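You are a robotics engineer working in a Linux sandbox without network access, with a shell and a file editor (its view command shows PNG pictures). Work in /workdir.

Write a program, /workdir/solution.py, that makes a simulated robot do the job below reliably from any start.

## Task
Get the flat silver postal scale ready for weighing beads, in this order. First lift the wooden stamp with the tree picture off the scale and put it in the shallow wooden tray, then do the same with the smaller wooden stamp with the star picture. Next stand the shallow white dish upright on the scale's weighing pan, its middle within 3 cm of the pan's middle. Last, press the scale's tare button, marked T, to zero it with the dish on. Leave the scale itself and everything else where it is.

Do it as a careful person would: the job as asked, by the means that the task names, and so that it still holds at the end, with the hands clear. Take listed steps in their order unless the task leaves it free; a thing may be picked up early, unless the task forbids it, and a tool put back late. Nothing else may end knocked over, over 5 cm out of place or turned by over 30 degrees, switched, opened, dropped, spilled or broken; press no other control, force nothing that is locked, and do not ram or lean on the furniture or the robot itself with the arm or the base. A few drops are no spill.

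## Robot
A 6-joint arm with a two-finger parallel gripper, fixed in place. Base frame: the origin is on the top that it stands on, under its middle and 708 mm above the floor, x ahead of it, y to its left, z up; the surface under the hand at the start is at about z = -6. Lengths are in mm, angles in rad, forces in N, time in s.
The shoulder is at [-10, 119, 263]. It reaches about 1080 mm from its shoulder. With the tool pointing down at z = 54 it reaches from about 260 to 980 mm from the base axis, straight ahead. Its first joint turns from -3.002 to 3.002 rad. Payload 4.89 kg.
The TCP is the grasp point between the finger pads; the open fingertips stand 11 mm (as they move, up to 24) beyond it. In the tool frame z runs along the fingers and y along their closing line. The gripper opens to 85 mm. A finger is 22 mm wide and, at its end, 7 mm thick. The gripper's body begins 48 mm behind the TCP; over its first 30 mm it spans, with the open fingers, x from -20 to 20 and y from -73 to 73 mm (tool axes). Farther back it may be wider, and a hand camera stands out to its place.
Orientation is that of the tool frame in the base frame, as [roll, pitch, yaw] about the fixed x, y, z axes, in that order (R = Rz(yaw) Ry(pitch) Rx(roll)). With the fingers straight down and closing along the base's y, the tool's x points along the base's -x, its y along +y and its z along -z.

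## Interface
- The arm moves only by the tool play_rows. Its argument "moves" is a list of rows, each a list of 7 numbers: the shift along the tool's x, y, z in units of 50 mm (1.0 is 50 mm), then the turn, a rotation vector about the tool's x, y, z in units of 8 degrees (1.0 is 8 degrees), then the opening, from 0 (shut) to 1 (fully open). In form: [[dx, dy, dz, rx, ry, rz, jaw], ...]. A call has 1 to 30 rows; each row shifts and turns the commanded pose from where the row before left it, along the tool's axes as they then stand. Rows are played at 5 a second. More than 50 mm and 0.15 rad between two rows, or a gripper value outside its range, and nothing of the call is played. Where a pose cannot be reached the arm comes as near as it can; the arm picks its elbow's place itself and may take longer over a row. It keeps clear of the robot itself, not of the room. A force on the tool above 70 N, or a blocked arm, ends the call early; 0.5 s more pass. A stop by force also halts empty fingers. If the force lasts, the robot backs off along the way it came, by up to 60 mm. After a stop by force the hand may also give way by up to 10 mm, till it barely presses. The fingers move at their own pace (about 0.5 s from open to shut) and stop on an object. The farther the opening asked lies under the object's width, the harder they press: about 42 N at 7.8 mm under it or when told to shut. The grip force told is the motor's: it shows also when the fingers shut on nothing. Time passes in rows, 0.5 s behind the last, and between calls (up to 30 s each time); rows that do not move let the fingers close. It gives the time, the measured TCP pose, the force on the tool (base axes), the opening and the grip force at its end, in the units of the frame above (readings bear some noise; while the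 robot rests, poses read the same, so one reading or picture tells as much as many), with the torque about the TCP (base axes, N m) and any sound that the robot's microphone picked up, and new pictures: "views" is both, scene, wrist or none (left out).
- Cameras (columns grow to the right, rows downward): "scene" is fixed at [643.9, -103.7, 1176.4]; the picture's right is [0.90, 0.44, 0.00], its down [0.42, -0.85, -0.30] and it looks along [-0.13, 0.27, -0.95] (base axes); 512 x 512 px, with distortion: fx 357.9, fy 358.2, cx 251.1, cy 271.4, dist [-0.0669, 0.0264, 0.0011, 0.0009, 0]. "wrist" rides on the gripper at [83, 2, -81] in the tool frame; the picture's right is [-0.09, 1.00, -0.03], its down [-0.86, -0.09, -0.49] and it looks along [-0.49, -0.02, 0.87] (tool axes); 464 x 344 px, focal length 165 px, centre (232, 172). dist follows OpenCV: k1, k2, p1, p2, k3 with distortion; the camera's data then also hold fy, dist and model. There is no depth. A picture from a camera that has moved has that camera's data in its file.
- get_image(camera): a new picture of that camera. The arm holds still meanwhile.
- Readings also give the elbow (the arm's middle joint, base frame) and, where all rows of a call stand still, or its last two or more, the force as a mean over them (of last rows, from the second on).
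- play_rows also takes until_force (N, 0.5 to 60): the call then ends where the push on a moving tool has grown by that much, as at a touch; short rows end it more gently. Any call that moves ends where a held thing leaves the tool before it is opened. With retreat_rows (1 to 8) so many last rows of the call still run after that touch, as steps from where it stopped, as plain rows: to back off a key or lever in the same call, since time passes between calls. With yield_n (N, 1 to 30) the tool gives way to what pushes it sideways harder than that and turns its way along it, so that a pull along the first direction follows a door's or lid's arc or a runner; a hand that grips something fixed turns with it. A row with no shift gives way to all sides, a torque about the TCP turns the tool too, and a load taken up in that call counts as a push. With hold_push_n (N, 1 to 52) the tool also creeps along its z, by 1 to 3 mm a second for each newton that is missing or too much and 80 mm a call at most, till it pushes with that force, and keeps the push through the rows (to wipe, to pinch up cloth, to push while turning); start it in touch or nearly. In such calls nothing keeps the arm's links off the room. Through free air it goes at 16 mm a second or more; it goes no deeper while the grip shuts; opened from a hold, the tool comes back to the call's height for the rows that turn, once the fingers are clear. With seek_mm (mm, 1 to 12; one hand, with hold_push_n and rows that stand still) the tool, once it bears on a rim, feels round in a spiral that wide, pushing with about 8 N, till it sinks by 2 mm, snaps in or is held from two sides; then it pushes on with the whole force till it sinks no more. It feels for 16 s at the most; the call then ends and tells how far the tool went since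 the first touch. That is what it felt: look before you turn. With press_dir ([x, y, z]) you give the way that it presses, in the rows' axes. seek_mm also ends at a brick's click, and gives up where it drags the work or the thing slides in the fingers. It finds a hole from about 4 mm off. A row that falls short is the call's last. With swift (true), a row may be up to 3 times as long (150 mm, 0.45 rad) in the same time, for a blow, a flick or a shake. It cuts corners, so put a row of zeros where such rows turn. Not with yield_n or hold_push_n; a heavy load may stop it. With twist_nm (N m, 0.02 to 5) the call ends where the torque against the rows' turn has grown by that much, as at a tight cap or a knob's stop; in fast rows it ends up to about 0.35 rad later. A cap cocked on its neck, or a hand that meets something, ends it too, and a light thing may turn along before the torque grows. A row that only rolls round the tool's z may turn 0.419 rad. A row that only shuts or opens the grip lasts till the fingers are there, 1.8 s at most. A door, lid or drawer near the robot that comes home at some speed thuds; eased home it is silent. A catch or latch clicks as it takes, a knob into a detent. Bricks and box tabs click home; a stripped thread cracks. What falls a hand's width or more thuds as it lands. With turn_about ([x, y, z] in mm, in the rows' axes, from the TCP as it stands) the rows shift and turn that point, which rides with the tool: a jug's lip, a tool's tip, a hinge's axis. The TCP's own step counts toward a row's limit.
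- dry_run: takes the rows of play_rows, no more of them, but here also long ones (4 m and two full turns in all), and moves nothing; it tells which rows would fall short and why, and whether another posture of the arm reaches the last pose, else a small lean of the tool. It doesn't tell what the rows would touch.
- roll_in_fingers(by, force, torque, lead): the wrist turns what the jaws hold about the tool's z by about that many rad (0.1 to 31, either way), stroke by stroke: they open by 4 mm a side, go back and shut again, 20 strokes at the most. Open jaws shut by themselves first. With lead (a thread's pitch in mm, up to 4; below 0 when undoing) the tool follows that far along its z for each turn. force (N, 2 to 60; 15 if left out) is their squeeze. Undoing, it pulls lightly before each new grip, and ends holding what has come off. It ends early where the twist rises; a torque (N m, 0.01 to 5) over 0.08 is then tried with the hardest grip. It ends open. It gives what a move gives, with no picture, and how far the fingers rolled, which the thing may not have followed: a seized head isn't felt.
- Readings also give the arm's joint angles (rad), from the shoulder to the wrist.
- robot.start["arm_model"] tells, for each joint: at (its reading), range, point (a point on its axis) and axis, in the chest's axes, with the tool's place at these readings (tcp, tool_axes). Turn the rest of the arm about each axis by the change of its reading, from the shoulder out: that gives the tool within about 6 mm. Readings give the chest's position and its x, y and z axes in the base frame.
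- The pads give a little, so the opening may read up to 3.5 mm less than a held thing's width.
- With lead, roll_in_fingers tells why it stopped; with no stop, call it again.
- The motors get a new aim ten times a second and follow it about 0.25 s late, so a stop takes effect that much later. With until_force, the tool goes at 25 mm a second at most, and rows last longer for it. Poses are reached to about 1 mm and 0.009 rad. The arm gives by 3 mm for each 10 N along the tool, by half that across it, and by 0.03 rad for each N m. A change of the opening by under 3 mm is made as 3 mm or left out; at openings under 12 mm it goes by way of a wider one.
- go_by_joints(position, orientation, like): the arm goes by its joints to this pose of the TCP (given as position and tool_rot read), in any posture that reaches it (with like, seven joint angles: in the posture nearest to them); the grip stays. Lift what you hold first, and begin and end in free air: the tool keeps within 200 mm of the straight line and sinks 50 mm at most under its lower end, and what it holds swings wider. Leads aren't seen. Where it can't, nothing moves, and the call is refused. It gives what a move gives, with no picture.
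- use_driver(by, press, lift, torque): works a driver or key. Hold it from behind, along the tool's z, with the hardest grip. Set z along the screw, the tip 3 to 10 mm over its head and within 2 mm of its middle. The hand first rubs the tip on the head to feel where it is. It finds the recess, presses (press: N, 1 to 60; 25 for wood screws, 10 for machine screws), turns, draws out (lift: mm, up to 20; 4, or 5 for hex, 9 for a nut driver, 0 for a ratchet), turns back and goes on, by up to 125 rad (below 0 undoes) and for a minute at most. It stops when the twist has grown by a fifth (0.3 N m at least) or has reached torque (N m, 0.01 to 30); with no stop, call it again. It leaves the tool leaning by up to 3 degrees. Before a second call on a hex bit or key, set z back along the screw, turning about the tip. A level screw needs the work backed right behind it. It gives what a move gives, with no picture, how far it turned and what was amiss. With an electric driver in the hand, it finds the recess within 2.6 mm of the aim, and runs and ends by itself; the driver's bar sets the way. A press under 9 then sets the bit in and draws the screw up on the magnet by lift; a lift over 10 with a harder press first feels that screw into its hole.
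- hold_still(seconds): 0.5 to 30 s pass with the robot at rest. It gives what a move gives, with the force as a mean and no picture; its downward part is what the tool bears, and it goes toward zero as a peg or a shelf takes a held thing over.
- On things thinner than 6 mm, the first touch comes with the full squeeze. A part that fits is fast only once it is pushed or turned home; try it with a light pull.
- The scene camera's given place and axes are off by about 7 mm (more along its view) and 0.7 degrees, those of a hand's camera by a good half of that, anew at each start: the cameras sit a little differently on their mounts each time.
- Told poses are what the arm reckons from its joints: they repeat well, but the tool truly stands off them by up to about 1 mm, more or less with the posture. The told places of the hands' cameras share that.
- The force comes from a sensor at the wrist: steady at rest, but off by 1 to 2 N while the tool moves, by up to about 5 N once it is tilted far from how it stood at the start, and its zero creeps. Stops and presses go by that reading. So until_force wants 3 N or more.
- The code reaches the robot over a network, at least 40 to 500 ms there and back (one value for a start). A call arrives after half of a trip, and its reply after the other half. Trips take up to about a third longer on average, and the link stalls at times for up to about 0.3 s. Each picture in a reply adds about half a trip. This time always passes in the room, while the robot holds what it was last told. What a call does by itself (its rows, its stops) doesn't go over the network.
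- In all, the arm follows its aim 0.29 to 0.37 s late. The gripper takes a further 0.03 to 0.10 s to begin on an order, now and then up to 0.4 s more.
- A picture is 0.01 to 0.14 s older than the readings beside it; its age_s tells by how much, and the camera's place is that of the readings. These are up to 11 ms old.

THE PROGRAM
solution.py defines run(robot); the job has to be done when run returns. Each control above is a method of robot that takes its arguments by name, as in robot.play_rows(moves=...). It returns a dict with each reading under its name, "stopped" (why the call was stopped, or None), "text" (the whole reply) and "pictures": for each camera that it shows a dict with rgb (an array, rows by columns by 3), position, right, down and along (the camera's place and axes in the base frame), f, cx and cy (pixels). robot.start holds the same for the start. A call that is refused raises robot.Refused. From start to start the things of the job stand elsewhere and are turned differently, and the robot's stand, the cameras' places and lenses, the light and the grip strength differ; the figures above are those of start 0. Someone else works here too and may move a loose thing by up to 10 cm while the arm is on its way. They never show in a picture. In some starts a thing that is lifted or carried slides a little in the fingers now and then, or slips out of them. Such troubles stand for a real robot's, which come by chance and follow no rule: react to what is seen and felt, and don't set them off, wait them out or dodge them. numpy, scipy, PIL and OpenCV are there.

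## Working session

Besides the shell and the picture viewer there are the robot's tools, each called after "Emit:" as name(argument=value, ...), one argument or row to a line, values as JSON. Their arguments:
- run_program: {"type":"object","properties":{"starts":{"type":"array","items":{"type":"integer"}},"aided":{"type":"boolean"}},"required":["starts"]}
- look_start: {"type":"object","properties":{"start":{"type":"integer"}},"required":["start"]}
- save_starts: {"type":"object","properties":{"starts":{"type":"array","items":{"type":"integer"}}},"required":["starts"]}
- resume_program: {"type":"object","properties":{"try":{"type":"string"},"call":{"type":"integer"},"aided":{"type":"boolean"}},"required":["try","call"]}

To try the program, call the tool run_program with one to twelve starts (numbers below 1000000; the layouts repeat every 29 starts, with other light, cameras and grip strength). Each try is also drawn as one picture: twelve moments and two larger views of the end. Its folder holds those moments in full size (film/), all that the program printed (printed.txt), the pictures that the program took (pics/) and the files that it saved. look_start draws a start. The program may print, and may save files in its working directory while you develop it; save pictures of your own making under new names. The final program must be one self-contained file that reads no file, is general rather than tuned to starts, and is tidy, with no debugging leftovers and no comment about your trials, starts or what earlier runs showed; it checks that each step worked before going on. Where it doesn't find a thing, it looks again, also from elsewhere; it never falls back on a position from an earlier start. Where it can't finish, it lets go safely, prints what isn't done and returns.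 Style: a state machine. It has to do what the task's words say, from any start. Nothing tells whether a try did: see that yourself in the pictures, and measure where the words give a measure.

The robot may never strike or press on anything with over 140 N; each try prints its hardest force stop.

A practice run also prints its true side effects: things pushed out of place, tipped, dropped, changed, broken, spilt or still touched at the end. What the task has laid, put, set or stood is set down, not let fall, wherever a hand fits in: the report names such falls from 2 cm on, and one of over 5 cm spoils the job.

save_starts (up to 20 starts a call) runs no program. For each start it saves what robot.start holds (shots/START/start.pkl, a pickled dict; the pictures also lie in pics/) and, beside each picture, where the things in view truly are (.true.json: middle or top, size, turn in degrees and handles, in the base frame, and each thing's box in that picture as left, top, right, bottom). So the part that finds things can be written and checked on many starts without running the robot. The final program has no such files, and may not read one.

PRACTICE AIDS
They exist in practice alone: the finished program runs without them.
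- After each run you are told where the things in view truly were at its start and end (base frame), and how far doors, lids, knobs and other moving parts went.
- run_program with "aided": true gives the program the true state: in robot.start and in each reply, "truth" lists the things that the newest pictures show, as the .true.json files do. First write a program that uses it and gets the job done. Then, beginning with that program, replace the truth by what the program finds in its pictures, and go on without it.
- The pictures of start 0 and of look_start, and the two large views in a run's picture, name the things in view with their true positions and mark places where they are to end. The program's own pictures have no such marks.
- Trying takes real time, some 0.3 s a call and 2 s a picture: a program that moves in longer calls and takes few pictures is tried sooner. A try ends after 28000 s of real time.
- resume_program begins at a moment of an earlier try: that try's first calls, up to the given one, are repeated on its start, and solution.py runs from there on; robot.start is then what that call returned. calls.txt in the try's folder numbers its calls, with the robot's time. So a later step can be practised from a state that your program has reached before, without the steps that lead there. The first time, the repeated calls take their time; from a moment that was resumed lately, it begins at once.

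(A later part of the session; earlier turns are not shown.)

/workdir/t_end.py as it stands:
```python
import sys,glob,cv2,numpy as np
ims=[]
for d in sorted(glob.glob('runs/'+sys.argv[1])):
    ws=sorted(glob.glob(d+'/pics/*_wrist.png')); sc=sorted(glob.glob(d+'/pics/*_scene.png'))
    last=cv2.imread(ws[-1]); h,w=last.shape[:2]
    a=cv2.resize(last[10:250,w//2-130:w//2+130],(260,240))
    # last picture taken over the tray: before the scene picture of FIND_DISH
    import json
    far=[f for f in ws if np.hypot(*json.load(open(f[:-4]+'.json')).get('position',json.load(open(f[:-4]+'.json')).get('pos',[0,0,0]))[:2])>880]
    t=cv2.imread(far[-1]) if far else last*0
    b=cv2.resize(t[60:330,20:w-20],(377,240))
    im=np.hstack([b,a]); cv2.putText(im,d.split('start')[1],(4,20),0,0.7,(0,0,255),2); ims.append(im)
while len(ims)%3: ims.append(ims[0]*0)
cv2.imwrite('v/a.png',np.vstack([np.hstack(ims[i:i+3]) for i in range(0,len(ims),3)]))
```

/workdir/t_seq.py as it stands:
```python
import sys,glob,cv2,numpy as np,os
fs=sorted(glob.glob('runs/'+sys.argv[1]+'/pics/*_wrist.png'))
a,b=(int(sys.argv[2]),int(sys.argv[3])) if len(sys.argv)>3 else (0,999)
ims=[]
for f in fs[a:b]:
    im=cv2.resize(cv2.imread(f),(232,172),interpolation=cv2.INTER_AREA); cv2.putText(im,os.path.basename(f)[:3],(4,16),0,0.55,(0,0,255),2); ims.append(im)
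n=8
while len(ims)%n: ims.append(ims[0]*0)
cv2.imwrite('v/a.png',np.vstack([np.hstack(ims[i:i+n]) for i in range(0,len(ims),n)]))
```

Emit:
run_program(
  starts=[1027,1028,1029,1030,1031,1032,1033,1034,1035,1036,1037,1038],
)

```text
start 1027: the program ran to its end; ended at 157 s after 104 calls; force stops 0; side effects: none; picture: runs/042_start1027/film.png
truly, at the start (base frame, mm): tree stamp middle [536.0, -346.0, 18.0], turned 4.0 degrees; wooden stamp tray top [1128.0, -43.0, -4.0], turned -61.0 degrees; star stamp middle [632.0, -378.0, 18.0], turned 74.0 degrees; bead dish middle [277.0, -183.0, 5.0], turned 37.0 degrees; postal scale pan top [592.0, -361.0, 7.0], turned -49.0 degrees; postal scale tare button middle [552.0, -463.0, 8.0], slid to -0.0 (shut 0.0, open 2.0); white wrapping paper middle [476.0, 66.0, 10.0]; large cellophane bag middle [503.0, 62.0, 8.0]; paper gift bag middle [486.0, 73.0, 2.0]; glass craft board middle [596.0, 141.0, -7.0], turned -39.0 degrees; humbug stamp middle [676.0, 11.0, 4.0], turned -151.0 degrees; joy stamp middle [690.0, -37.0, 7.0], turned -101.0 degrees; gingerbread stamp middle [734.0, 66.0, 29.0], turned -139.0 degrees; holly stamp middle [721.0, 66.0, 7.0], turned -99.0 degrees; small cellophane bag middle [768.0, 68.0, 5.0]; bauble stamp middle [786.0, 90.0, 7.0], turned -47.0 degrees
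truly, at the end (base frame, mm): tree stamp middle [1103.0, -61.0, 7.0], turned 5.0 degrees; wooden stamp tray top [1128.0, -43.0, -4.0], turned -61.0 degrees; star stamp middle [1048.0, 6.0, 7.0], turned 123.0 degrees; bead dish middle [591.0, -363.0, 21.0], turned 70.0 degrees; postal scale pan top [592.0, -361.0, 7.0], turned -49.0 degrees; postal scale tare button middle [552.0, -463.0, 8.0], slid to -0.0 (shut 0.0, open 2.0); postal scale middle [579.0, -372.0, -2.0], turned -49.0 degrees; brown chipboard tag middle [777.0, -222.0, -9.0], turned -3.0 degrees; ink mixing tile middle [866.0, -502.0, -7.0], turned -18.0 degrees; cream chipboard tag middle [879.0, -345.0, -9.0], turned -91.0 degrees; red ink pad lid middle [852.0, -149.0, 4.0], turned -29.0 degrees; red ink pad middle [852.0, -149.0, -3.0], turned -29.0 degrees; felt wiping block middle [973.0, -356.0, 2.0], turned 6.0 degrees; joy stamp middle [690.0, -37.0, 7.0], turned -101.0 degrees; green ink pad lid middle [957.0, -227.0, 4.0], turned 11.0 degrees; green ink pad middle [957.0, -227.0, -3.0], turned 11.0 degrees
truly, parts that move: postal scale tare button slides from 0 (shut) to 2 (open) mm: -0 at the start, -0 to 1.8 on the way, -0 at the end; mailing box right flap turns from 0 (shut) to 106 (open) degrees: 106 at the start, 106 to 106 on the way, 106 at the end; video light switch turns from -12 (shut) to 12 (open) degrees: 12 at the start, 12 to 12 on the way, 12 at the end
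The stamps are in the tray, the dish is on the pan and the scale reads zero.

start 1028: the program ran to its end; ended at 163 s after 104 calls; force stops 0; side effects: none; picture: runs/042_start1028/film.png
truly, at the start (base frame, mm): tree stamp middle [476.0, -428.0, 29.0], turned -158.0 degrees; wooden stamp tray top [1087.0, -246.0, 4.0], turned -33.0 degrees; star stamp middle [422.0, -501.0, 29.0], turned -127.0 degrees; bead dish middle [301.0, -396.0, 14.0], turned 135.0 degrees; postal scale pan top [463.0, -491.0, 16.0], turned -34.0 degrees; postal scale tare button middle [450.0, -614.0, 17.0], slid to -0.0 (shut 0.0, open 2.0); white wrapping paper middle [466.0, -2.0, 19.0]; large cellophane bag middle [494.0, -13.0, 18.0]; paper gift bag middle [479.0, 4.0, 11.0]; glass craft board middle [615.0, 51.0, 0.0], turned -51.0 degrees; humbug stamp middle [672.0, -110.0, 14.0], turned -163.0 degrees; joy stamp middle [676.0, -166.0, 16.0], turned -113.0 degrees; gingerbread stamp middle [748.0, -64.0, 41.0], turned -151.0 degrees; holly stamp middle [735.0, -61.0, 16.0], turned -111.0 degrees; small cellophane bag middle [787.0, -70.0, 14.0]; heart ribbon middle [527.0, 326.0, 18.0]
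truly, at the end (base frame, mm): tree stamp middle [1073.0, -258.0, 16.0], turned 168.0 degrees; wooden stamp tray top [1087.0, -246.0, 4.0], turned -33.0 degrees; star stamp middle [994.0, -227.0, 16.0], turned -43.0 degrees; bead dish middle [464.0, -492.0, 33.0], turned 148.0 degrees; postal scale pan top [463.0, -491.0, 16.0], turned -34.0 degrees; postal scale tare button middle [450.0, -614.0, 17.0], slid to -0.0 (shut 0.0, open 2.0); postal scale middle [453.0, -507.0, 7.0], turned -34.0 degrees; brown chipboard tag middle [703.0, -405.0, -2.0], turned 3.0 degrees; ink mixing tile middle [802.0, -708.0, 1.0], turned -71.0 degrees; cream chipboard tag middle [843.0, -488.0, -2.0], turned -78.0 degrees; felt wiping block middle [887.0, -582.0, 11.0], turned -59.0 degrees; joy stamp middle [676.0, -166.0, 16.0], turned -113.0 degrees
truly, parts that move: postal scale tare button slides from 0 (shut) to 2 (open) mm: -0 at the start, -0 to 2.1 on the way, -0 at the end; video light switch turns from -12 (shut) to 12 (open) degrees: 12 at the start, 12 to 12 on the way, 12 at the end; mailing box right flap turns from 0 (shut) to 106 (open) degrees: 106 at the start, 106 to 106 on the way, 106 at the end
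The stamps are in the tray, the dish is on the pan and the scale reads zero.

start 1029: the program ran to its end; ended at 170 s after 105 calls; force stops 0; side effects: none; picture: runs/042_start1029/film.png
truly, at the start (base frame, mm): tree stamp middle [411.0, -339.0, 21.0], turned -35.0 degrees; wooden stamp tray top [1027.0, -21.0, -3.0], turned -134.0 degrees; star stamp middle [455.0, -249.0, 21.0], turned 33.0 degrees; bead dish middle [266.0, -283.0, 7.0], turned 68.0 degrees; postal scale pan top [450.0, -327.0, 9.0], turned -32.0 degrees; postal scale tare button middle [440.0, -447.0, 10.0], slid to -0.0 (shut 0.0, open 2.0); postal scale middle [440.0, -342.0, 0.0], turned -32.0 degrees
truly, at the end (base frame, mm): tree stamp middle [1038.0, 16.0, 9.0], turned -80.0 degrees; wooden stamp tray top [1027.0, -21.0, -3.0], turned -134.0 degrees; star stamp middle [967.0, -44.0, 9.0], turned 6.0 degrees; bead dish middle [448.0, -329.0, 25.0], turned 98.0 degrees; postal scale pan top [450.0, -327.0, 9.0], turned -32.0 degrees; postal scale tare button middle [440.0, -448.0, 10.0], slid to -0.0 (shut 0.0, open 2.0); postal scale middle [440.0, -343.0, 0.0], turned -32.0 degrees; brown chipboard tag middle [650.0, -196.0, -9.0], turned -29.0 degrees; ink mixing tile middle [834.0, -455.0, -6.0], turned 8.0 degrees; cream chipboard tag middle [804.0, -260.0, -9.0], turned -70.0 degrees
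truly, parts that move: postal scale tare button slides from 0 (shut) to 2 (open) mm: -0 at the start, -0 to 2.1 on the way, -0 at the end; mailing box right flap turns from 0 (shut) to 106 (open) degrees: 106 at the start, 106 to 106 on the way, 106 at the end
The stamps are in the tray, the dish is on the pan and the scale reads zero.

start 1030: the program ran to its end; ended at 175 s after 105 calls; force stops 0; side effects: none; picture: runs/042_start1030/film.png
truly, at the start (base frame, mm): tree stamp middle [448.0, 32.0, 31.0], turned 14.0 degrees; wooden stamp tray top [799.0, 808.0, 6.0], turned -77.0 degrees; star stamp middle [532.0, 116.0, 31.0], turned 175.0 degrees; bead dish middle [341.0, 18.0, 16.0], turned -95.0 degrees; postal scale pan top [498.0, 89.0, 19.0], turned 8.0 degrees; postal scale tare button middle [571.0, -13.0, 20.0], slid to -0.0 (shut 0.0, open 2.0); postal scale middle [500.0, 70.0, 9.0], turned 8.0 degrees
truly, at the end (base frame, mm): tree stamp middle [776.0, 783.0, 19.0], turned -124.0 degrees; wooden stamp tray top [799.0, 808.0, 6.0], turned -77.0 degrees; star stamp middle [782.0, 704.0, 19.0], turned -178.0 degrees; bead dish middle [499.0, 90.0, 35.0], turned -63.0 degrees; postal scale pan top [498.0, 89.0, 19.0], turned 8.0 degrees; postal scale tare button middle [571.0, -13.0, 20.0], slid to -0.0 (shut 0.0, open 2.0); postal scale middle [501.0, 70.0, 9.0], turned 8.0 degrees; brown chipboard tag middle [557.0, 351.0, 0.0], turned 30.0 degrees; ink mixing tile middle [845.0, 240.0, 3.0], turned 25.0 degrees; cream chipboard tag middle [715.0, 401.0, 0.0], turned 20.0 degrees
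truly, parts that move: postal scale tare button slides from 0 (shut) to 2 (open) mm: -0 at the start, -0 to 2.1 on the way, -0 at the end; video light switch turns from -12 (shut) to 12 (open) degrees: 12 at the start, 12 to 12 on the way, 12 at the end; mailing box right flap turns from 0 (shut) to 106 (open) degrees: 106 at the start, 106 to 106 on the way, 106 at the end
The stamps are in the tray, the dish is on the pan and the scale reads zero.

start 1031: the program ran to its end; ended at 190 s after 104 calls; force stops 0; side effects: none; picture: runs/042_start1031/film.png
truly, at the start (base frame, mm): tree stamp middle [528.0, -454.0, 25.0], turned 174.0 degrees; wooden stamp tray top [1127.0, -146.0, 2.0], turned -55.0 degrees; star stamp middle [419.0, -421.0, 25.0], turned 39.0 degrees; bead dish middle [310.0, -199.0, 11.0], turned 105.0 degrees; postal scale pan top [499.0, -409.0, 13.0], turned -46.0 degrees; postal scale tare button middle [465.0, -515.0, 14.0], slid to -0.0 (shut 0.0, open 2.0); postal scale middle [487.0, -421.0, 5.0], turned -46.0 degrees; brown chipboard tag middle [689.0, -301.0, -3.0], turned -16.0 degrees; ink mixing tile middle [762.0, -518.0, 0.0], turned -22.0 degrees; cream chipboard tag middle [790.0, -345.0, -3.0], turned -87.0 degrees; joy stamp middle [638.0, -82.0, 13.0], turned -106.0 degrees; red ink pad lid middle [772.0, -194.0, 10.0], turned -34.0 degrees; red ink pad middle [772.0, -194.0, 4.0], turned -34.0 degrees
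truly, at the end (base frame, mm): tree stamp middle [1095.0, -159.0, 13.0], turned -174.0 degrees; wooden stamp tray top [1127.0, -146.0, 2.0], turned -55.0 degrees; star stamp middle [1062.0, -87.0, 13.0], turned 95.0 degrees; bead dish middle [498.0, -409.0, 28.0], turned 121.0 degrees; postal scale pan top [499.0, -409.0, 13.0], turned -46.0 degrees; postal scale tare button middle [465.0, -515.0, 14.0], slid to -0.0 (shut 0.0, open 2.0); postal scale middle [487.0, -421.0, 5.0], turned -46.0 degrees; ink mixing tile middle [762.0, -518.0, 0.0], turned -22.0 degrees; brown chipboard tag middle [689.0, -301.0, -3.0], turned -16.0 degrees; cream chipboard tag middle [790.0, -345.0, -3.0], turned -87.0 degrees; red ink pad lid middle [772.0, -194.0, 10.0], turned -34.0 degrees; red ink pad middle [772.0, -194.0, 4.0], turned -34.0 degrees; felt wiping block middle [927.0, -411.0, 9.0], turned -40.0 degrees
truly, parts that move: postal scale tare button slides from 0 (shut) to 2 (open) mm: -0 at the start, -0 to 1.9 on the way, -0 at the end; mailing box right flap turns from 0 (shut) to 106 (open) degrees: 106 at the start, 106 to 106 on the way, 106 at the end; video light switch turns from -12 (shut) to 12 (open) degrees: 12 at the start, 12 to 12 on the way, 12 at the end
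The stamps are in the tray, the dish is on the pan and the scale reads zero.

start 1032: the program ran to its end; ended at 165 s after 105 calls; force stops 0; side effects: none; picture: runs/042_start1032/film.png
truly, at the start (base frame, mm): tree stamp middle [471.0, -389.0, 24.0], turned -148.0 degrees; wooden stamp tray top [1006.0, -207.0, 2.0], turned -61.0 degrees; star stamp middle [432.0, -493.0, 24.0], turned 162.0 degrees; bead dish middle [336.0, -334.0, 11.0], turned -81.0 degrees; postal scale pan top [444.0, -442.0, 13.0], turned -33.0 degrees; postal scale tare button middle [434.0, -551.0, 14.0], slid to -0.0 (shut 0.0, open 2.0); large cellophane bag middle [466.0, 0.0, 14.0]; white wrapping paper middle [441.0, 9.0, 16.0]; paper gift bag middle [453.0, 15.0, 9.0]; glass craft board middle [574.0, 56.0, -1.0], turned -51.0 degrees; humbug stamp middle [623.0, -87.0, 11.0], turned -163.0 degrees; gingerbread stamp middle [691.0, -47.0, 35.0], turned -151.0 degrees; joy stamp middle [626.0, -137.0, 13.0], turned -113.0 degrees; holly stamp middle [679.0, -44.0, 13.0], turned -112.0 degrees; small cellophane bag middle [725.0, -52.0, 12.0]; bauble stamp middle [747.0, -35.0, 13.0], turned -59.0 degrees
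truly, at the end (base frame, mm): tree stamp middle [1044.0, -247.0, 13.0], turned 176.0 degrees; wooden stamp tray top [1006.0, -207.0, 2.0], turned -61.0 degrees; star stamp middle [969.0, -185.0, 13.0], turned 177.0 degrees; bead dish middle [442.0, -445.0, 28.0], turned -67.0 degrees; postal scale pan top [444.0, -442.0, 13.0], turned -33.0 degrees; postal scale tare button middle [434.0, -551.0, 14.0], slid to -0.0 (shut 0.0, open 2.0); postal scale middle [435.0, -456.0, 5.0], turned -33.0 degrees; brown chipboard tag middle [674.0, -361.0, -3.0], turned -18.0 degrees; ink mixing tile middle [737.0, -612.0, 0.0], turned -90.0 degrees; cream chipboard tag middle [779.0, -428.0, -3.0], turned -51.0 degrees; red ink pad lid middle [773.0, -270.0, 10.0], turned -77.0 degrees; red ink pad middle [773.0, -270.0, 4.0], turned -77.0 degrees; joy stamp middle [626.0, -137.0, 13.0], turned -113.0 degrees; felt wiping block middle [876.0, -571.0, 8.0], turned -92.0 degrees
truly, parts that move: postal scale tare button slides from 0 (shut) to 2 (open) mm: -0 at the start, -0 to 1.9 on the way, -0 at the end; mailing box right flap turns from 0 (shut) to 106 (open) degrees: 106 at the start, 106 to 106 on the way, 106 at the end
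The stamps are in the tray, the dish is on the pan and the scale reads zero.

start 1033: the program ran to its end; ended at 173 s after 107 calls; force stops 0; side effects: none; picture: runs/042_start1033/film.png
truly, at the start (base frame, mm): tree stamp middle [584.0, -350.0, 27.0], turned -42.0 degrees; wooden stamp tray top [1186.0, 21.0, 2.0], turned 41.0 degrees; star stamp middle [552.0, -440.0, 27.0], turned -112.0 degrees; bead dish middle [240.0, -280.0, 12.0], turned -169.0 degrees; postal scale pan top [582.0, -386.0, 15.0], turned -48.0 degrees; postal scale tare button middle [539.0, -504.0, 16.0], slid to -0.0 (shut 0.0, open 2.0); postal scale middle [568.0, -399.0, 5.0], turned -48.0 degrees
truly, at the end (base frame, mm): tree stamp middle [1134.0, 26.0, 15.0], turned -74.0 degrees; wooden stamp tray top [1186.0, 21.0, 2.0], turned 41.0 degrees; star stamp middle [1126.0, -67.0, 15.0], turned -85.0 degrees; bead dish middle [582.0, -388.0, 31.0], turned -122.0 degrees; postal scale pan top [582.0, -386.0, 15.0], turned -48.0 degrees; postal scale tare button middle [539.0, -504.0, 16.0], slid to -0.0 (shut 0.0, open 2.0); postal scale middle [568.0, -399.0, 5.0], turned -48.0 degrees; brown chipboard tag middle [778.0, -227.0, -4.0], turned -7.0 degrees; ink mixing tile middle [962.0, -511.0, -1.0], turned -94.0 degrees; cream chipboard tag middle [911.0, -255.0, -4.0], turned -29.0 degrees
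truly, parts that move: postal scale tare button slides from 0 (shut) to 2 (open) mm: -0 at the start, -0 to 2.1 on the way, -0 at the end; mailing box right flap turns from 0 (shut) to 106 (open) degrees: 106 at the start, 106 to 106 on the way, 106 at the end
The stamps are in the tray, the dish is on the pan and the scale reads zero.

start 1034: the program ran to its end; ended at 169 s after 106 calls; force stops 0; side effects: none; picture: runs/042_start1034/film.png
truly, at the start (base frame, mm): tree stamp middle [807.0, -42.0, 27.0], turned -57.0 degrees; wooden stamp tray top [967.0, 665.0, 2.0], turned -102.0 degrees; star stamp middle [723.0, -47.0, 27.0], turned -142.0 degrees; bead dish middle [333.0, -118.0, 12.0], turned 168.0 degrees; postal scale pan top [769.0, 26.0, 15.0], turned 14.0 degrees; postal scale middle [773.0, 8.0, 5.0], turned 14.0 degrees
truly, at the end (base frame, mm): tree stamp middle [926.0, 626.0, 14.0], turned -48.0 degrees; wooden stamp tray top [967.0, 665.0, 2.0], turned -102.0 degrees; star stamp middle [892.0, 561.0, 14.0], turned -103.0 degrees; bead dish middle [770.0, 25.0, 31.0], turned -146.0 degrees; postal scale pan top [769.0, 26.0, 15.0], turned 14.0 degrees; postal scale tare button middle [850.0, -65.0, 16.0], slid to -0.0 (shut 0.0, open 2.0); postal scale middle [773.0, 8.0, 5.0], turned 14.0 degrees; cream chipboard tag middle [974.0, 260.0, -3.0], turned -7.0 degrees; brown chipboard tag middle [842.0, 311.0, -3.0], turned -1.0 degrees; ink mixing tile middle [1167.0, 172.0, -1.0], turned 32.0 degrees
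truly, parts that move: postal scale tare button slides from 0 (shut) to 2 (open) mm: -0 at the start, -0 to 2.1 on the way, -0 at the end; mailing box right flap turns from 0 (shut) to 106 (open) degrees: 106 at the start, 106 to 106 on the way, 106 at the end
The stamps are in the tray, the dish is on the pan and the scale reads zero.

start 1035: the program ran to its end; ended at 184 s after 106 calls; force stops 0; side effects: none; picture: runs/042_start1035/film.png
truly, at the start (base frame, mm): tree stamp middle [430.0, -13.0, 21.0], turned 143.0 degrees; wooden stamp tray top [836.0, 624.0, -2.0], turned -9.0 degrees; star stamp middle [552.0, 8.0, 21.0], turned 94.0 degrees; bead dish middle [207.0, 117.0, 7.0], turned 5.0 degrees; postal scale pan top [494.0, 34.0, 10.0], turned -12.0 degrees; postal scale tare button middle [525.0, -75.0, 11.0], slid to -0.0 (shut 0.0, open 2.0); brown chipboard tag middle [568.0, 260.0, -7.0], turned -34.0 degrees; postal scale middle [491.0, 17.0, 1.0], turned -12.0 degrees; joy stamp middle [401.0, 382.0, 9.0], turned -66.0 degrees; red ink pad lid middle [579.0, 410.0, 6.0], turned -10.0 degrees; red ink pad middle [579.0, 410.0, 0.0], turned -10.0 degrees; humbug stamp middle [360.0, 414.0, 7.0], turned -116.0 degrees; cream chipboard tag middle [727.0, 304.0, -7.0], turned -13.0 degrees; gingerbread stamp middle [378.0, 495.0, 33.0], turned -104.0 degrees; holly stamp middle [367.0, 487.0, 10.0], turned -64.0 degrees; large cellophane bag middle [184.0, 356.0, 11.0]
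truly, at the end (base frame, mm): tree stamp middle [862.0, 639.0, 9.0], turned 138.0 degrees; wooden stamp tray top [836.0, 624.0, -2.0], turned -9.0 degrees; star stamp middle [788.0, 609.0, 9.0], turned 139.0 degrees; bead dish middle [495.0, 32.0, 25.0], turned 44.0 degrees; postal scale pan top [494.0, 34.0, 10.0], turned -12.0 degrees; postal scale tare button middle [525.0, -75.0, 11.0], slid to -0.0 (shut 0.0, open 2.0); postal scale middle [491.0, 17.0, 1.0], turned -12.0 degrees; brown chipboard tag middle [568.0, 260.0, -7.0], turned -34.0 degrees; ink mixing tile middle [856.0, 171.0, -4.0], turned 39.0 degrees; cream chipboard tag middle [727.0, 304.0, -7.0], turned -13.0 degrees; joy stamp middle [401.0, 382.0, 9.0], turned -66.0 degrees; red ink pad lid middle [579.0, 410.0, 6.0], turned -10.0 degrees; red ink pad middle [579.0, 410.0, 0.0], turned -10.0 degrees
truly, parts that move: postal scale tare button slides from 0 (shut) to 2 (open) mm: -0 at the start, -0 to 1.9 on the way, -0 at the end; small spray bottle trigger turns from 0 (shut) to 20 (open) degrees: -0 at the start, -0 to -0 on the way, -0 at the end; bottom left small parts cabinet drawer slides from 0 (shut) to 120 (open) mm: 0 at the start, 0 to 0 on the way, 0 at the end; video light switch turns from -12 (shut) to 12 (open) degrees: 12 at the start, 12 to 12 on the way, 12 at the end; mailing box right flap turns from 0 (shut) to 106 (open) degrees: 106 at the start, 106 to 106 on the way, 106 at the end
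The stamps are in the tray, the dish is on the pan and the scale reads zero.

start 1036: the program ran to its end; ended at 199 s after 115 calls; force stops 0; side effects: none; picture: runs/042_start1036/film.png
truly, at the start (base frame, mm): tree stamp middle [475.0, -407.0, 20.0], turned 98.0 degrees; wooden stamp tray top [1066.0, -136.0, -3.0], turned 140.0 degrees; star stamp middle [559.0, -473.0, 20.0], turned -129.0 degrees; bead dish middle [154.0, -196.0, 6.0], turned 96.0 degrees; postal scale pan top [529.0, -426.0, 9.0], turned -60.0 degrees; postal scale tare button middle [468.0, -523.0, 10.0], slid to -0.0 (shut 0.0, open 2.0); large cellophane bag middle [463.0, 32.0, 10.0]; white wrapping paper middle [435.0, 38.0, 11.0]; paper gift bag middle [446.0, 46.0, 4.0]; glass craft board middle [566.0, 107.0, -6.0], turned -43.0 degrees; humbug stamp middle [639.0, -34.0, 6.0], turned -155.0 degrees; gingerbread stamp middle [703.0, 18.0, 32.0], turned -143.0 degrees; holly stamp middle [690.0, 19.0, 9.0], turned -103.0 degrees; joy stamp middle [650.0, -85.0, 8.0], turned -105.0 degrees; heart ribbon middle [449.0, 348.0, 11.0]; mailing box front flap middle [748.0, 244.0, 89.0], turned to 116.0 degrees (shut 0.0, open 116.0)
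truly, at the end (base frame, mm): tree stamp middle [1060.0, -152.0, 8.0], turned 91.0 degrees; wooden stamp tray top [1066.0, -136.0, -3.0], turned 140.0 degrees; star stamp middle [1036.0, -66.0, 8.0], turned -85.0 degrees; bead dish middle [528.0, -428.0, 24.0], turned 141.0 degrees; postal scale pan top [529.0, -426.0, 9.0], turned -60.0 degrees; postal scale tare button middle [468.0, -523.0, 10.0], slid to -0.0 (shut 0.0, open 2.0); postal scale middle [514.0, -435.0, 0.0], turned -60.0 degrees; ink mixing tile middle [836.0, -506.0, -6.0], turned 2.0 degrees; brown chipboard tag middle [726.0, -271.0, -8.0], turned -52.0 degrees; cream chipboard tag middle [806.0, -356.0, -8.0], turned -31.0 degrees; red ink pad lid middle [797.0, -189.0, 5.0], turned -45.0 degrees; red ink pad middle [797.0, -189.0, -1.0], turned -45.0 degrees; felt wiping block middle [953.0, -395.0, 4.0], turned -32.0 degrees; joy stamp middle [650.0, -85.0, 8.0], turned -105.0 degrees
truly, parts that move: postal scale tare button slides from 0 (shut) to 2 (open) mm: -0 at the start, -0 to 1.9 on the way, -0 at the end; mailing box front flap turns from 0 (shut) to 116 (open) degrees: 116 at the start, 116 to 116 on the way, 116 at the end; mailing box right flap turns from 0 (shut) to 106 (open) degrees: 106 at the start, 106 to 106 on the way, 106 at the end; video light switch turns from -12 (shut) to 12 (open) degrees: 12 at the start, 12 to 12 on the way, 12 at the end
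The stamps are in the tray, the dish is on the pan and the scale reads zero.

start 1037: the program ran to its end; ended at 177 s after 106 calls; force stops 0; side effects: none; picture: runs/042_start1037/film.png
truly, at the start (base frame, mm): tree stamp middle [806.0, -286.0, 28.0], turned 100.0 degrees; wooden stamp tray top [1104.0, 404.0, 2.0], turned -9.0 degrees; star stamp middle [946.0, -243.0, 28.0], turned -152.0 degrees; bead dish middle [441.0, -244.0, 13.0], turned 119.0 degrees; postal scale pan top [884.0, -245.0, 15.0], turned -22.0 degrees; postal scale tare button middle [898.0, -371.0, 17.0], slid to -0.0 (shut 0.0, open 2.0); white wrapping paper middle [487.0, 110.0, 19.0]; paper gift bag middle [491.0, 124.0, 10.0]; large cellophane bag middle [515.0, 124.0, 17.0]
truly, at the end (base frame, mm): tree stamp middle [1059.0, 382.0, 15.0], turned 116.0 degrees; wooden stamp tray top [1104.0, 404.0, 2.0], turned -9.0 degrees; star stamp middle [991.0, 371.0, 15.0], turned -156.0 degrees; bead dish middle [885.0, -244.0, 32.0], turned 115.0 degrees; postal scale pan top [884.0, -245.0, 15.0], turned -22.0 degrees; postal scale tare button middle [898.0, -371.0, 17.0], slid to -0.0 (shut 0.0, open 2.0); postal scale middle [877.0, -263.0, 6.0], turned -22.0 degrees; ink mixing tile middle [1175.0, -111.0, 0.0], turned -21.0 degrees
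truly, parts that move: postal scale tare button slides from 0 (shut) to 2 (open) mm: -0 at the start, -0 to 2.2 on the way, -0 at the end; mailing box front flap turns from 0 (shut) to 116 (open) degrees: 116 at the start, 116 to 116 on the way, 116 at the end; mailing box right flap turns from 0 (shut) to 106 (open) degrees: 106 at the start, 106 to 106 on the way, 106 at the end
The stamps are in the tray, the dish is on the pan and the scale reads zero.

start 1038: the program ran to its end; ended at 187 s after 126 calls; force stops 0; side effects: none; picture: runs/042_start1038/film.png
truly, at the start (base frame, mm): tree stamp middle [620.0, -528.0, 24.0], turned -22.0 degrees; wooden stamp tray top [1177.0, -193.0, 1.0], turned -50.0 degrees; star stamp middle [517.0, -470.0, 24.0], turned 131.0 degrees; bead dish middle [357.0, -209.0, 10.0], turned -133.0 degrees; postal scale pan top [582.0, -495.0, 13.0], turned -56.0 degrees; postal scale tare button middle [530.0, -594.0, 14.0], slid to -0.0 (shut 0.0, open 2.0); large cellophane bag middle [553.0, -56.0, 14.0]; white wrapping paper middle [526.0, -49.0, 15.0]; paper gift bag middle [537.0, -42.0, 8.0]; humbug stamp middle [722.0, -128.0, 10.0], turned -157.0 degrees; glass craft board middle [656.0, 13.0, -2.0], turned -45.0 degrees; joy stamp middle [731.0, -178.0, 12.0], turned -107.0 degrees; gingerbread stamp middle [787.0, -79.0, 36.0], turned -145.0 degrees; holly stamp middle [775.0, -78.0, 13.0], turned -105.0 degrees; small cellophane bag middle [823.0, -81.0, 11.0]; bauble stamp middle [844.0, -61.0, 13.0], turned -53.0 degrees
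truly, at the end (base frame, mm): tree stamp middle [1124.0, -152.0, 12.0], turned -93.0 degrees; wooden stamp tray top [1177.0, -193.0, 1.0], turned -50.0 degrees; star stamp middle [1065.0, -157.0, 12.0], turned 127.0 degrees; bead dish middle [581.0, -496.0, 28.0], turned -117.0 degrees; postal scale pan top [582.0, -495.0, 13.0], turned -56.0 degrees; postal scale tare button middle [530.0, -594.0, 14.0], slid to -0.0 (shut 0.0, open 2.0); postal scale middle [568.0, -505.0, 4.0], turned -56.0 degrees; brown chipboard tag middle [767.0, -392.0, -4.0], turned -71.0 degrees; cream chipboard tag middle [870.0, -438.0, -4.0], turned -87.0 degrees; ink mixing tile middle [936.0, -627.0, -1.0], turned -41.0 degrees
truly, parts that move: postal scale tare button slides from 0 (shut) to 2 (open) mm: -0 at the start, -0 to 1.9 on the way, -0 at the end; mailing box right flap turns from 0 (shut) to 106 (open) degrees: 106 at the start, 106 to 106 on the way, 106 at the end
The stamps are in the tray, the dish is on the pan and the scale reads zero.
```

```bash
cd /workdir && python t_seq.py 042_start1038 8 48 && cp v/a.png v/b.png && python t_seq.py 042_start1036 8 40 && cp v/a.png v/c.png && python t_end.py '042*'
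```

```text
(no output)
```

View /workdir/v/a.png

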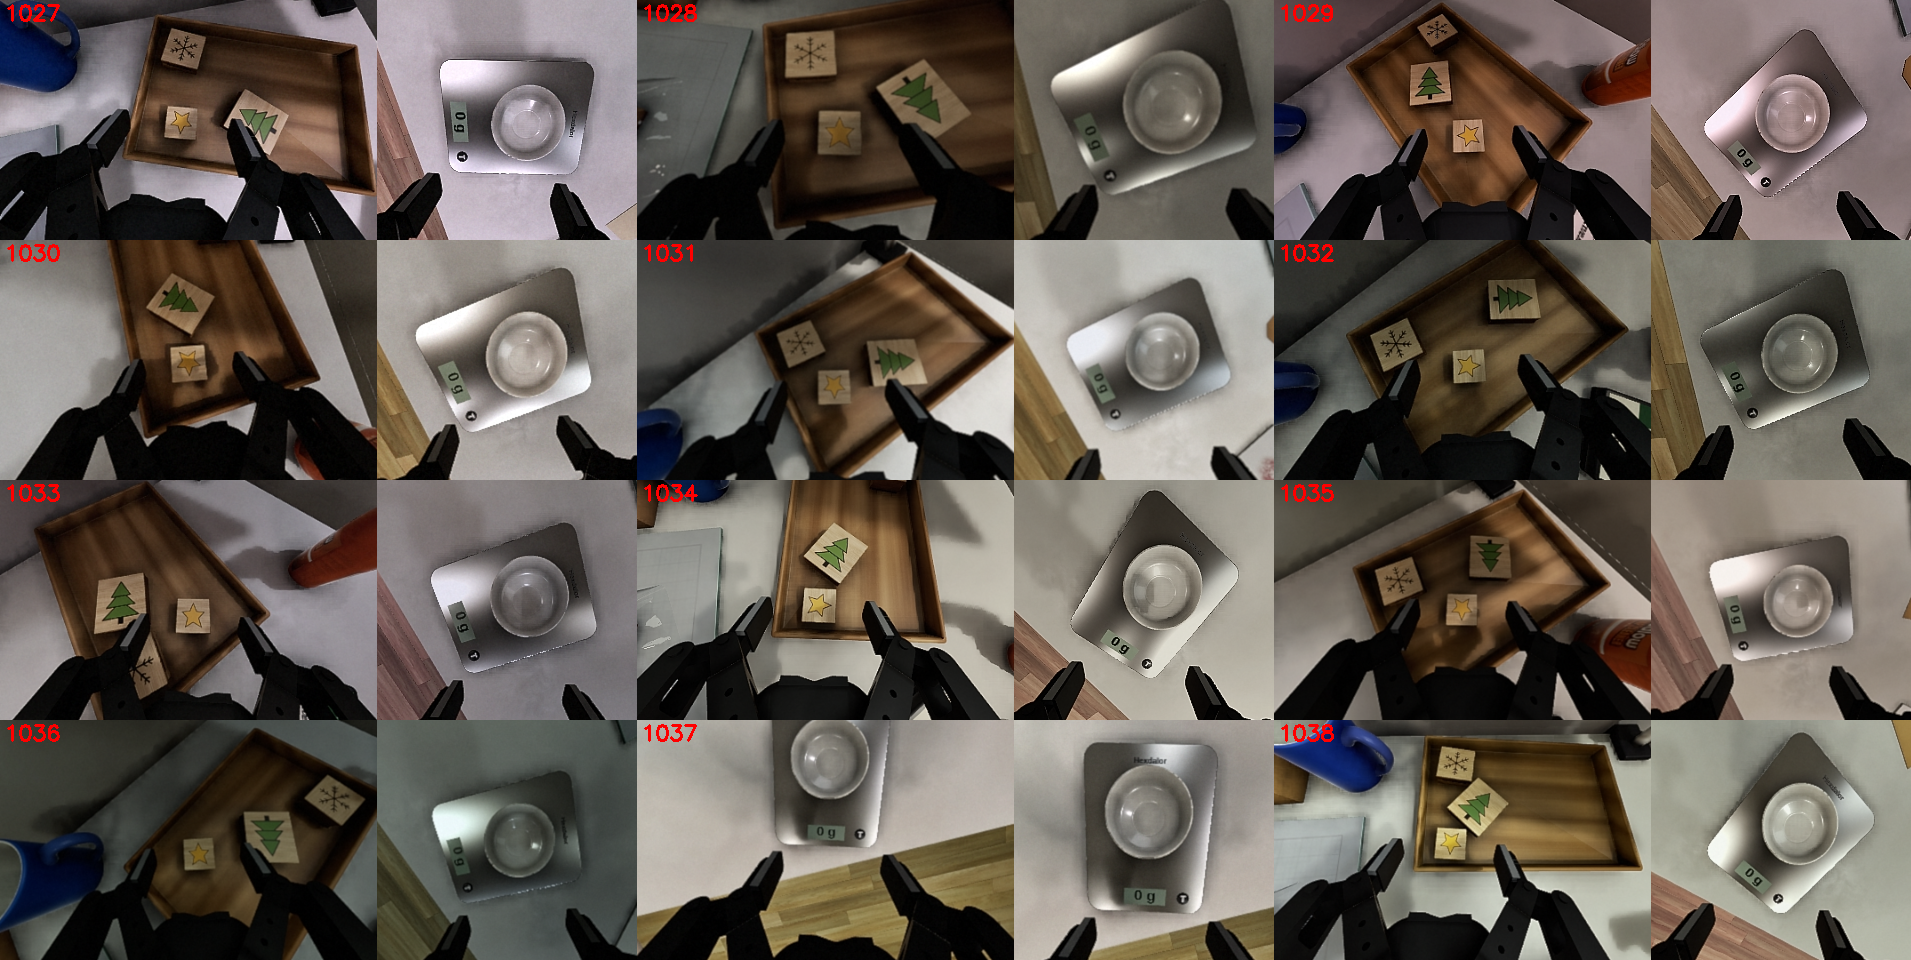

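View /workdir/v/b.png

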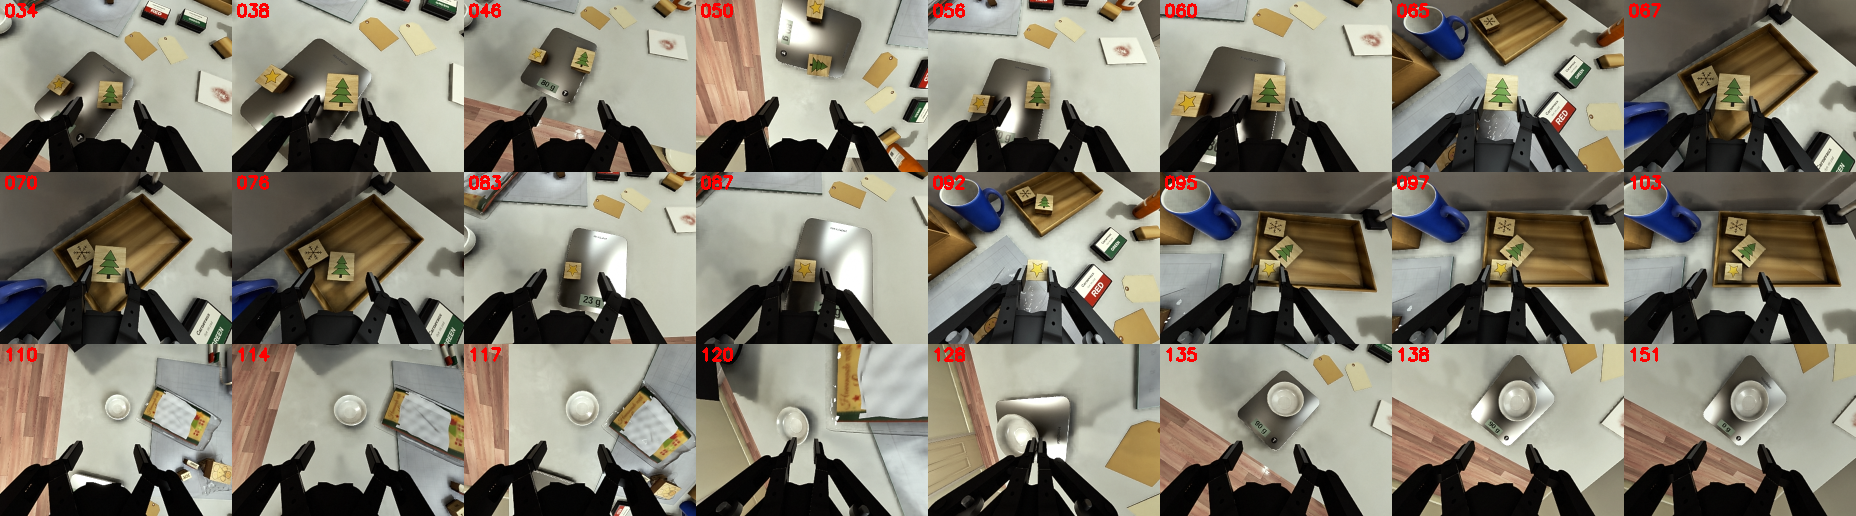

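View /workdir/v/c.png

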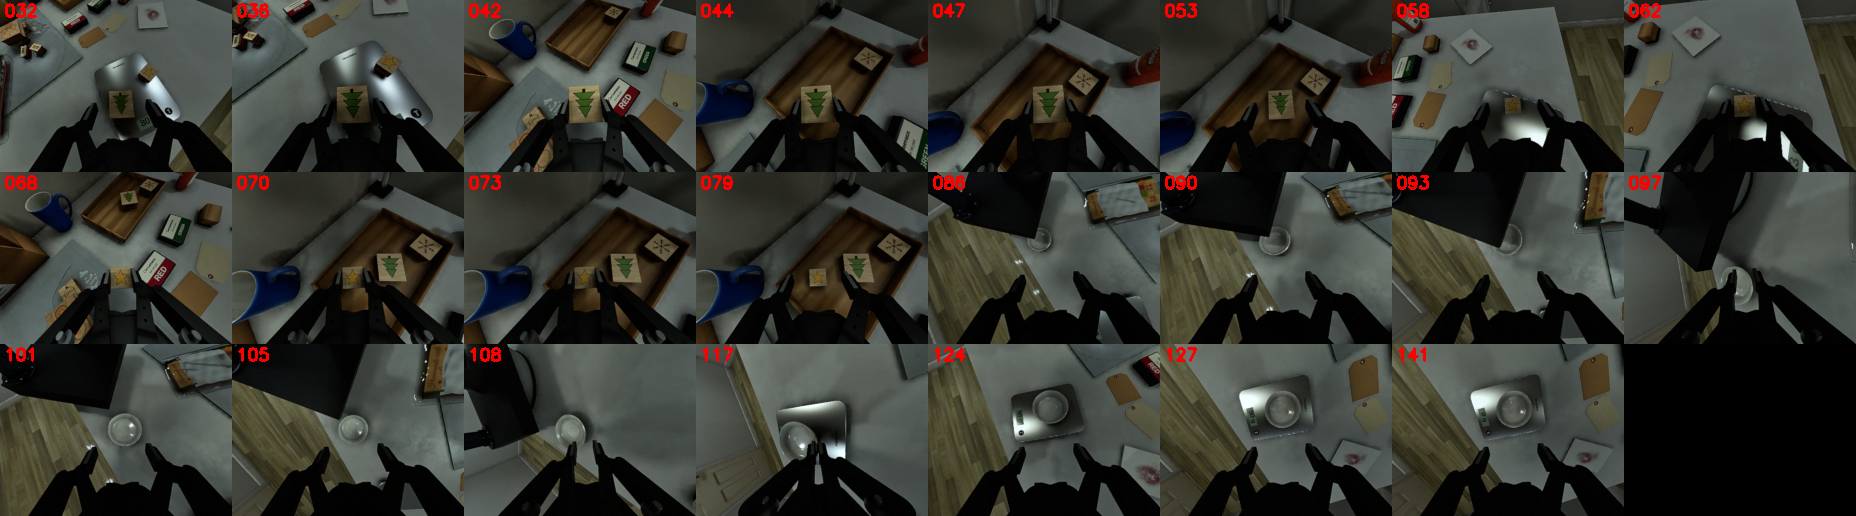

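```bash
cd /workdir && python - <<'E'
import numpy as np
# tray xy,yaw | tree | star | dish | pan
D={1027:((1128,-43,-61),(1103,-61),(1048,6),(591,-363),(592,-361)),
1028:((1087,-246,-33),(1073,-258),(994,-227),(464,-492),(463,-491)),
1029:((1027,-21,-134),(1038,16),(967,-44),(448,-329),(450,-327)),
1030:((799,808,-77),(776,783),(782,704),(499,90),(498,89)),
1031:((1127,-146,-55),(1095,-159),(1062,-87),(498,-409),(499,-409)),
1032:((1006,-207,-61),(1044,-247),(969,-185),(442,-445),(444,-442)),
1033:((1186,21,41),(1134,26),(1126,-67),(582,-388),(582,-386)),
1034:((967,665,-102),(926,626),(892,561),(770,25),(769,26)),
1035:((836,624,-9),(862,639),(788,609),(495,32),(494,34)),
1036:((1066,-136,140),(1060,-152),(1036,-66),(528,-428),(529,-426)),
1037:((1104,404,-9),(1059,382),(991,371),(885,-244),(884,-245)),
1038:((1177,-193,-50),(1124,-152),(1065,-157),(581,-496),(582,-495))}
for s,(t,a,b,d,p) in D.items():
    f=lambda q:np.round((complex(*q)-complex(*t[:2]))*np.exp(-1j*np.radians(t[2])))
    print(s,f(a),f(b),'dish off %.1f'%abs(complex(*d)-complex(*p)))
E
cmp solution.py runs/042_start1038/solution.py && echo same; grep -n "#" solution.py | grep -v "# ---" | cut -c1-120; python t_seq.py 042_start1037 14 22
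```

```text
1027 (4-31j) (-82-46j) dish off 2.2
1028 (-5-18j) (-88-35j) dish off 1.4
1029 (-34-18j) (58-27j) dish off 2.8
1030 (19-28j) (98-40j) dish off 1.4
1031 (-8-34j) (-86-19j) dish off 1.0
1032 (53+14j) (-37-22j) dish off 3.6
1033 (-36+38j) (-103-27j) dish off 2.0
1034 (47-32j) (117-52j) dish off 1.4
1035 (23+19j) (-45-22j) dish off 2.2
1036 (-6+16j) (68-34j) dish off 2.2
1037 (-41-29j) (-106-50j) dish off 1.4
1038 (-65-14j) (-100-63j) dish off 1.4
same
102:    rounding: float = 0.0  # added all round
333:TONES = np.float32([(1 / 3, 1 / 3, 1 / 3),  # lightness
334:                    (1, -1, 0),             # redness against green
335:                    (0.5, 0.5, -1)])        # yellowness against blue
506:    step: float = 1.5      # of the grid on which it is looked for
508:    ink: tuple = None      # the tint that fills the second stroke, against the rest of the top
788:STAMP_LEAN = radians(42)  # reaches the tray and keeps the wrist under what hangs above it
789:TIP_LIFT = 3.5            # of the fingertips over what a stamp stands on
790:BITES = (26, 17, 10)      # how far the fingertips reach in; less of it adds to the arm's reach
792:DISH_FLARE = radians(24)  # of its wall
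907:    side: float    # of the dish
908:    facing: int    # which way along the rim the camera faces, 1 or -1
909:    slant: float   # of the fingers along the wall
941:USUAL_SIZE = 1.08   # of things against their figures, until the scale is measured
945:MOST_VISITS = 10    # to any one state for any one part of the job
984:        self.fix = np.zeros(6)  # of the hand camera on its mount
989:        self.stamps, self.placed = [], []  # still to be moved, and already in the tray
990:        self.clutter, self.felt = [], []   # obstacles seen at the tray, and met by the fingers
1056:        if arm.radius(arm.aim.p) < 600:  # so near, a leaning hand may meet the arm as it turns
1326:        if dish.box.foot[2] < self.table + 4:  # too low to be propped up on anything
```

View /workdir/v/a.png

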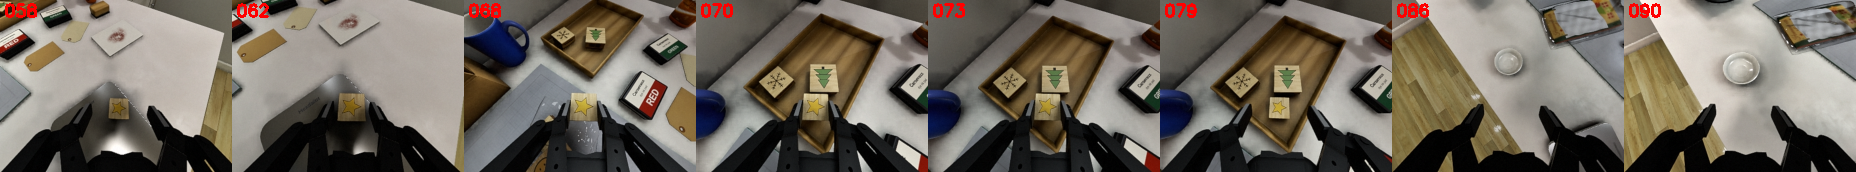

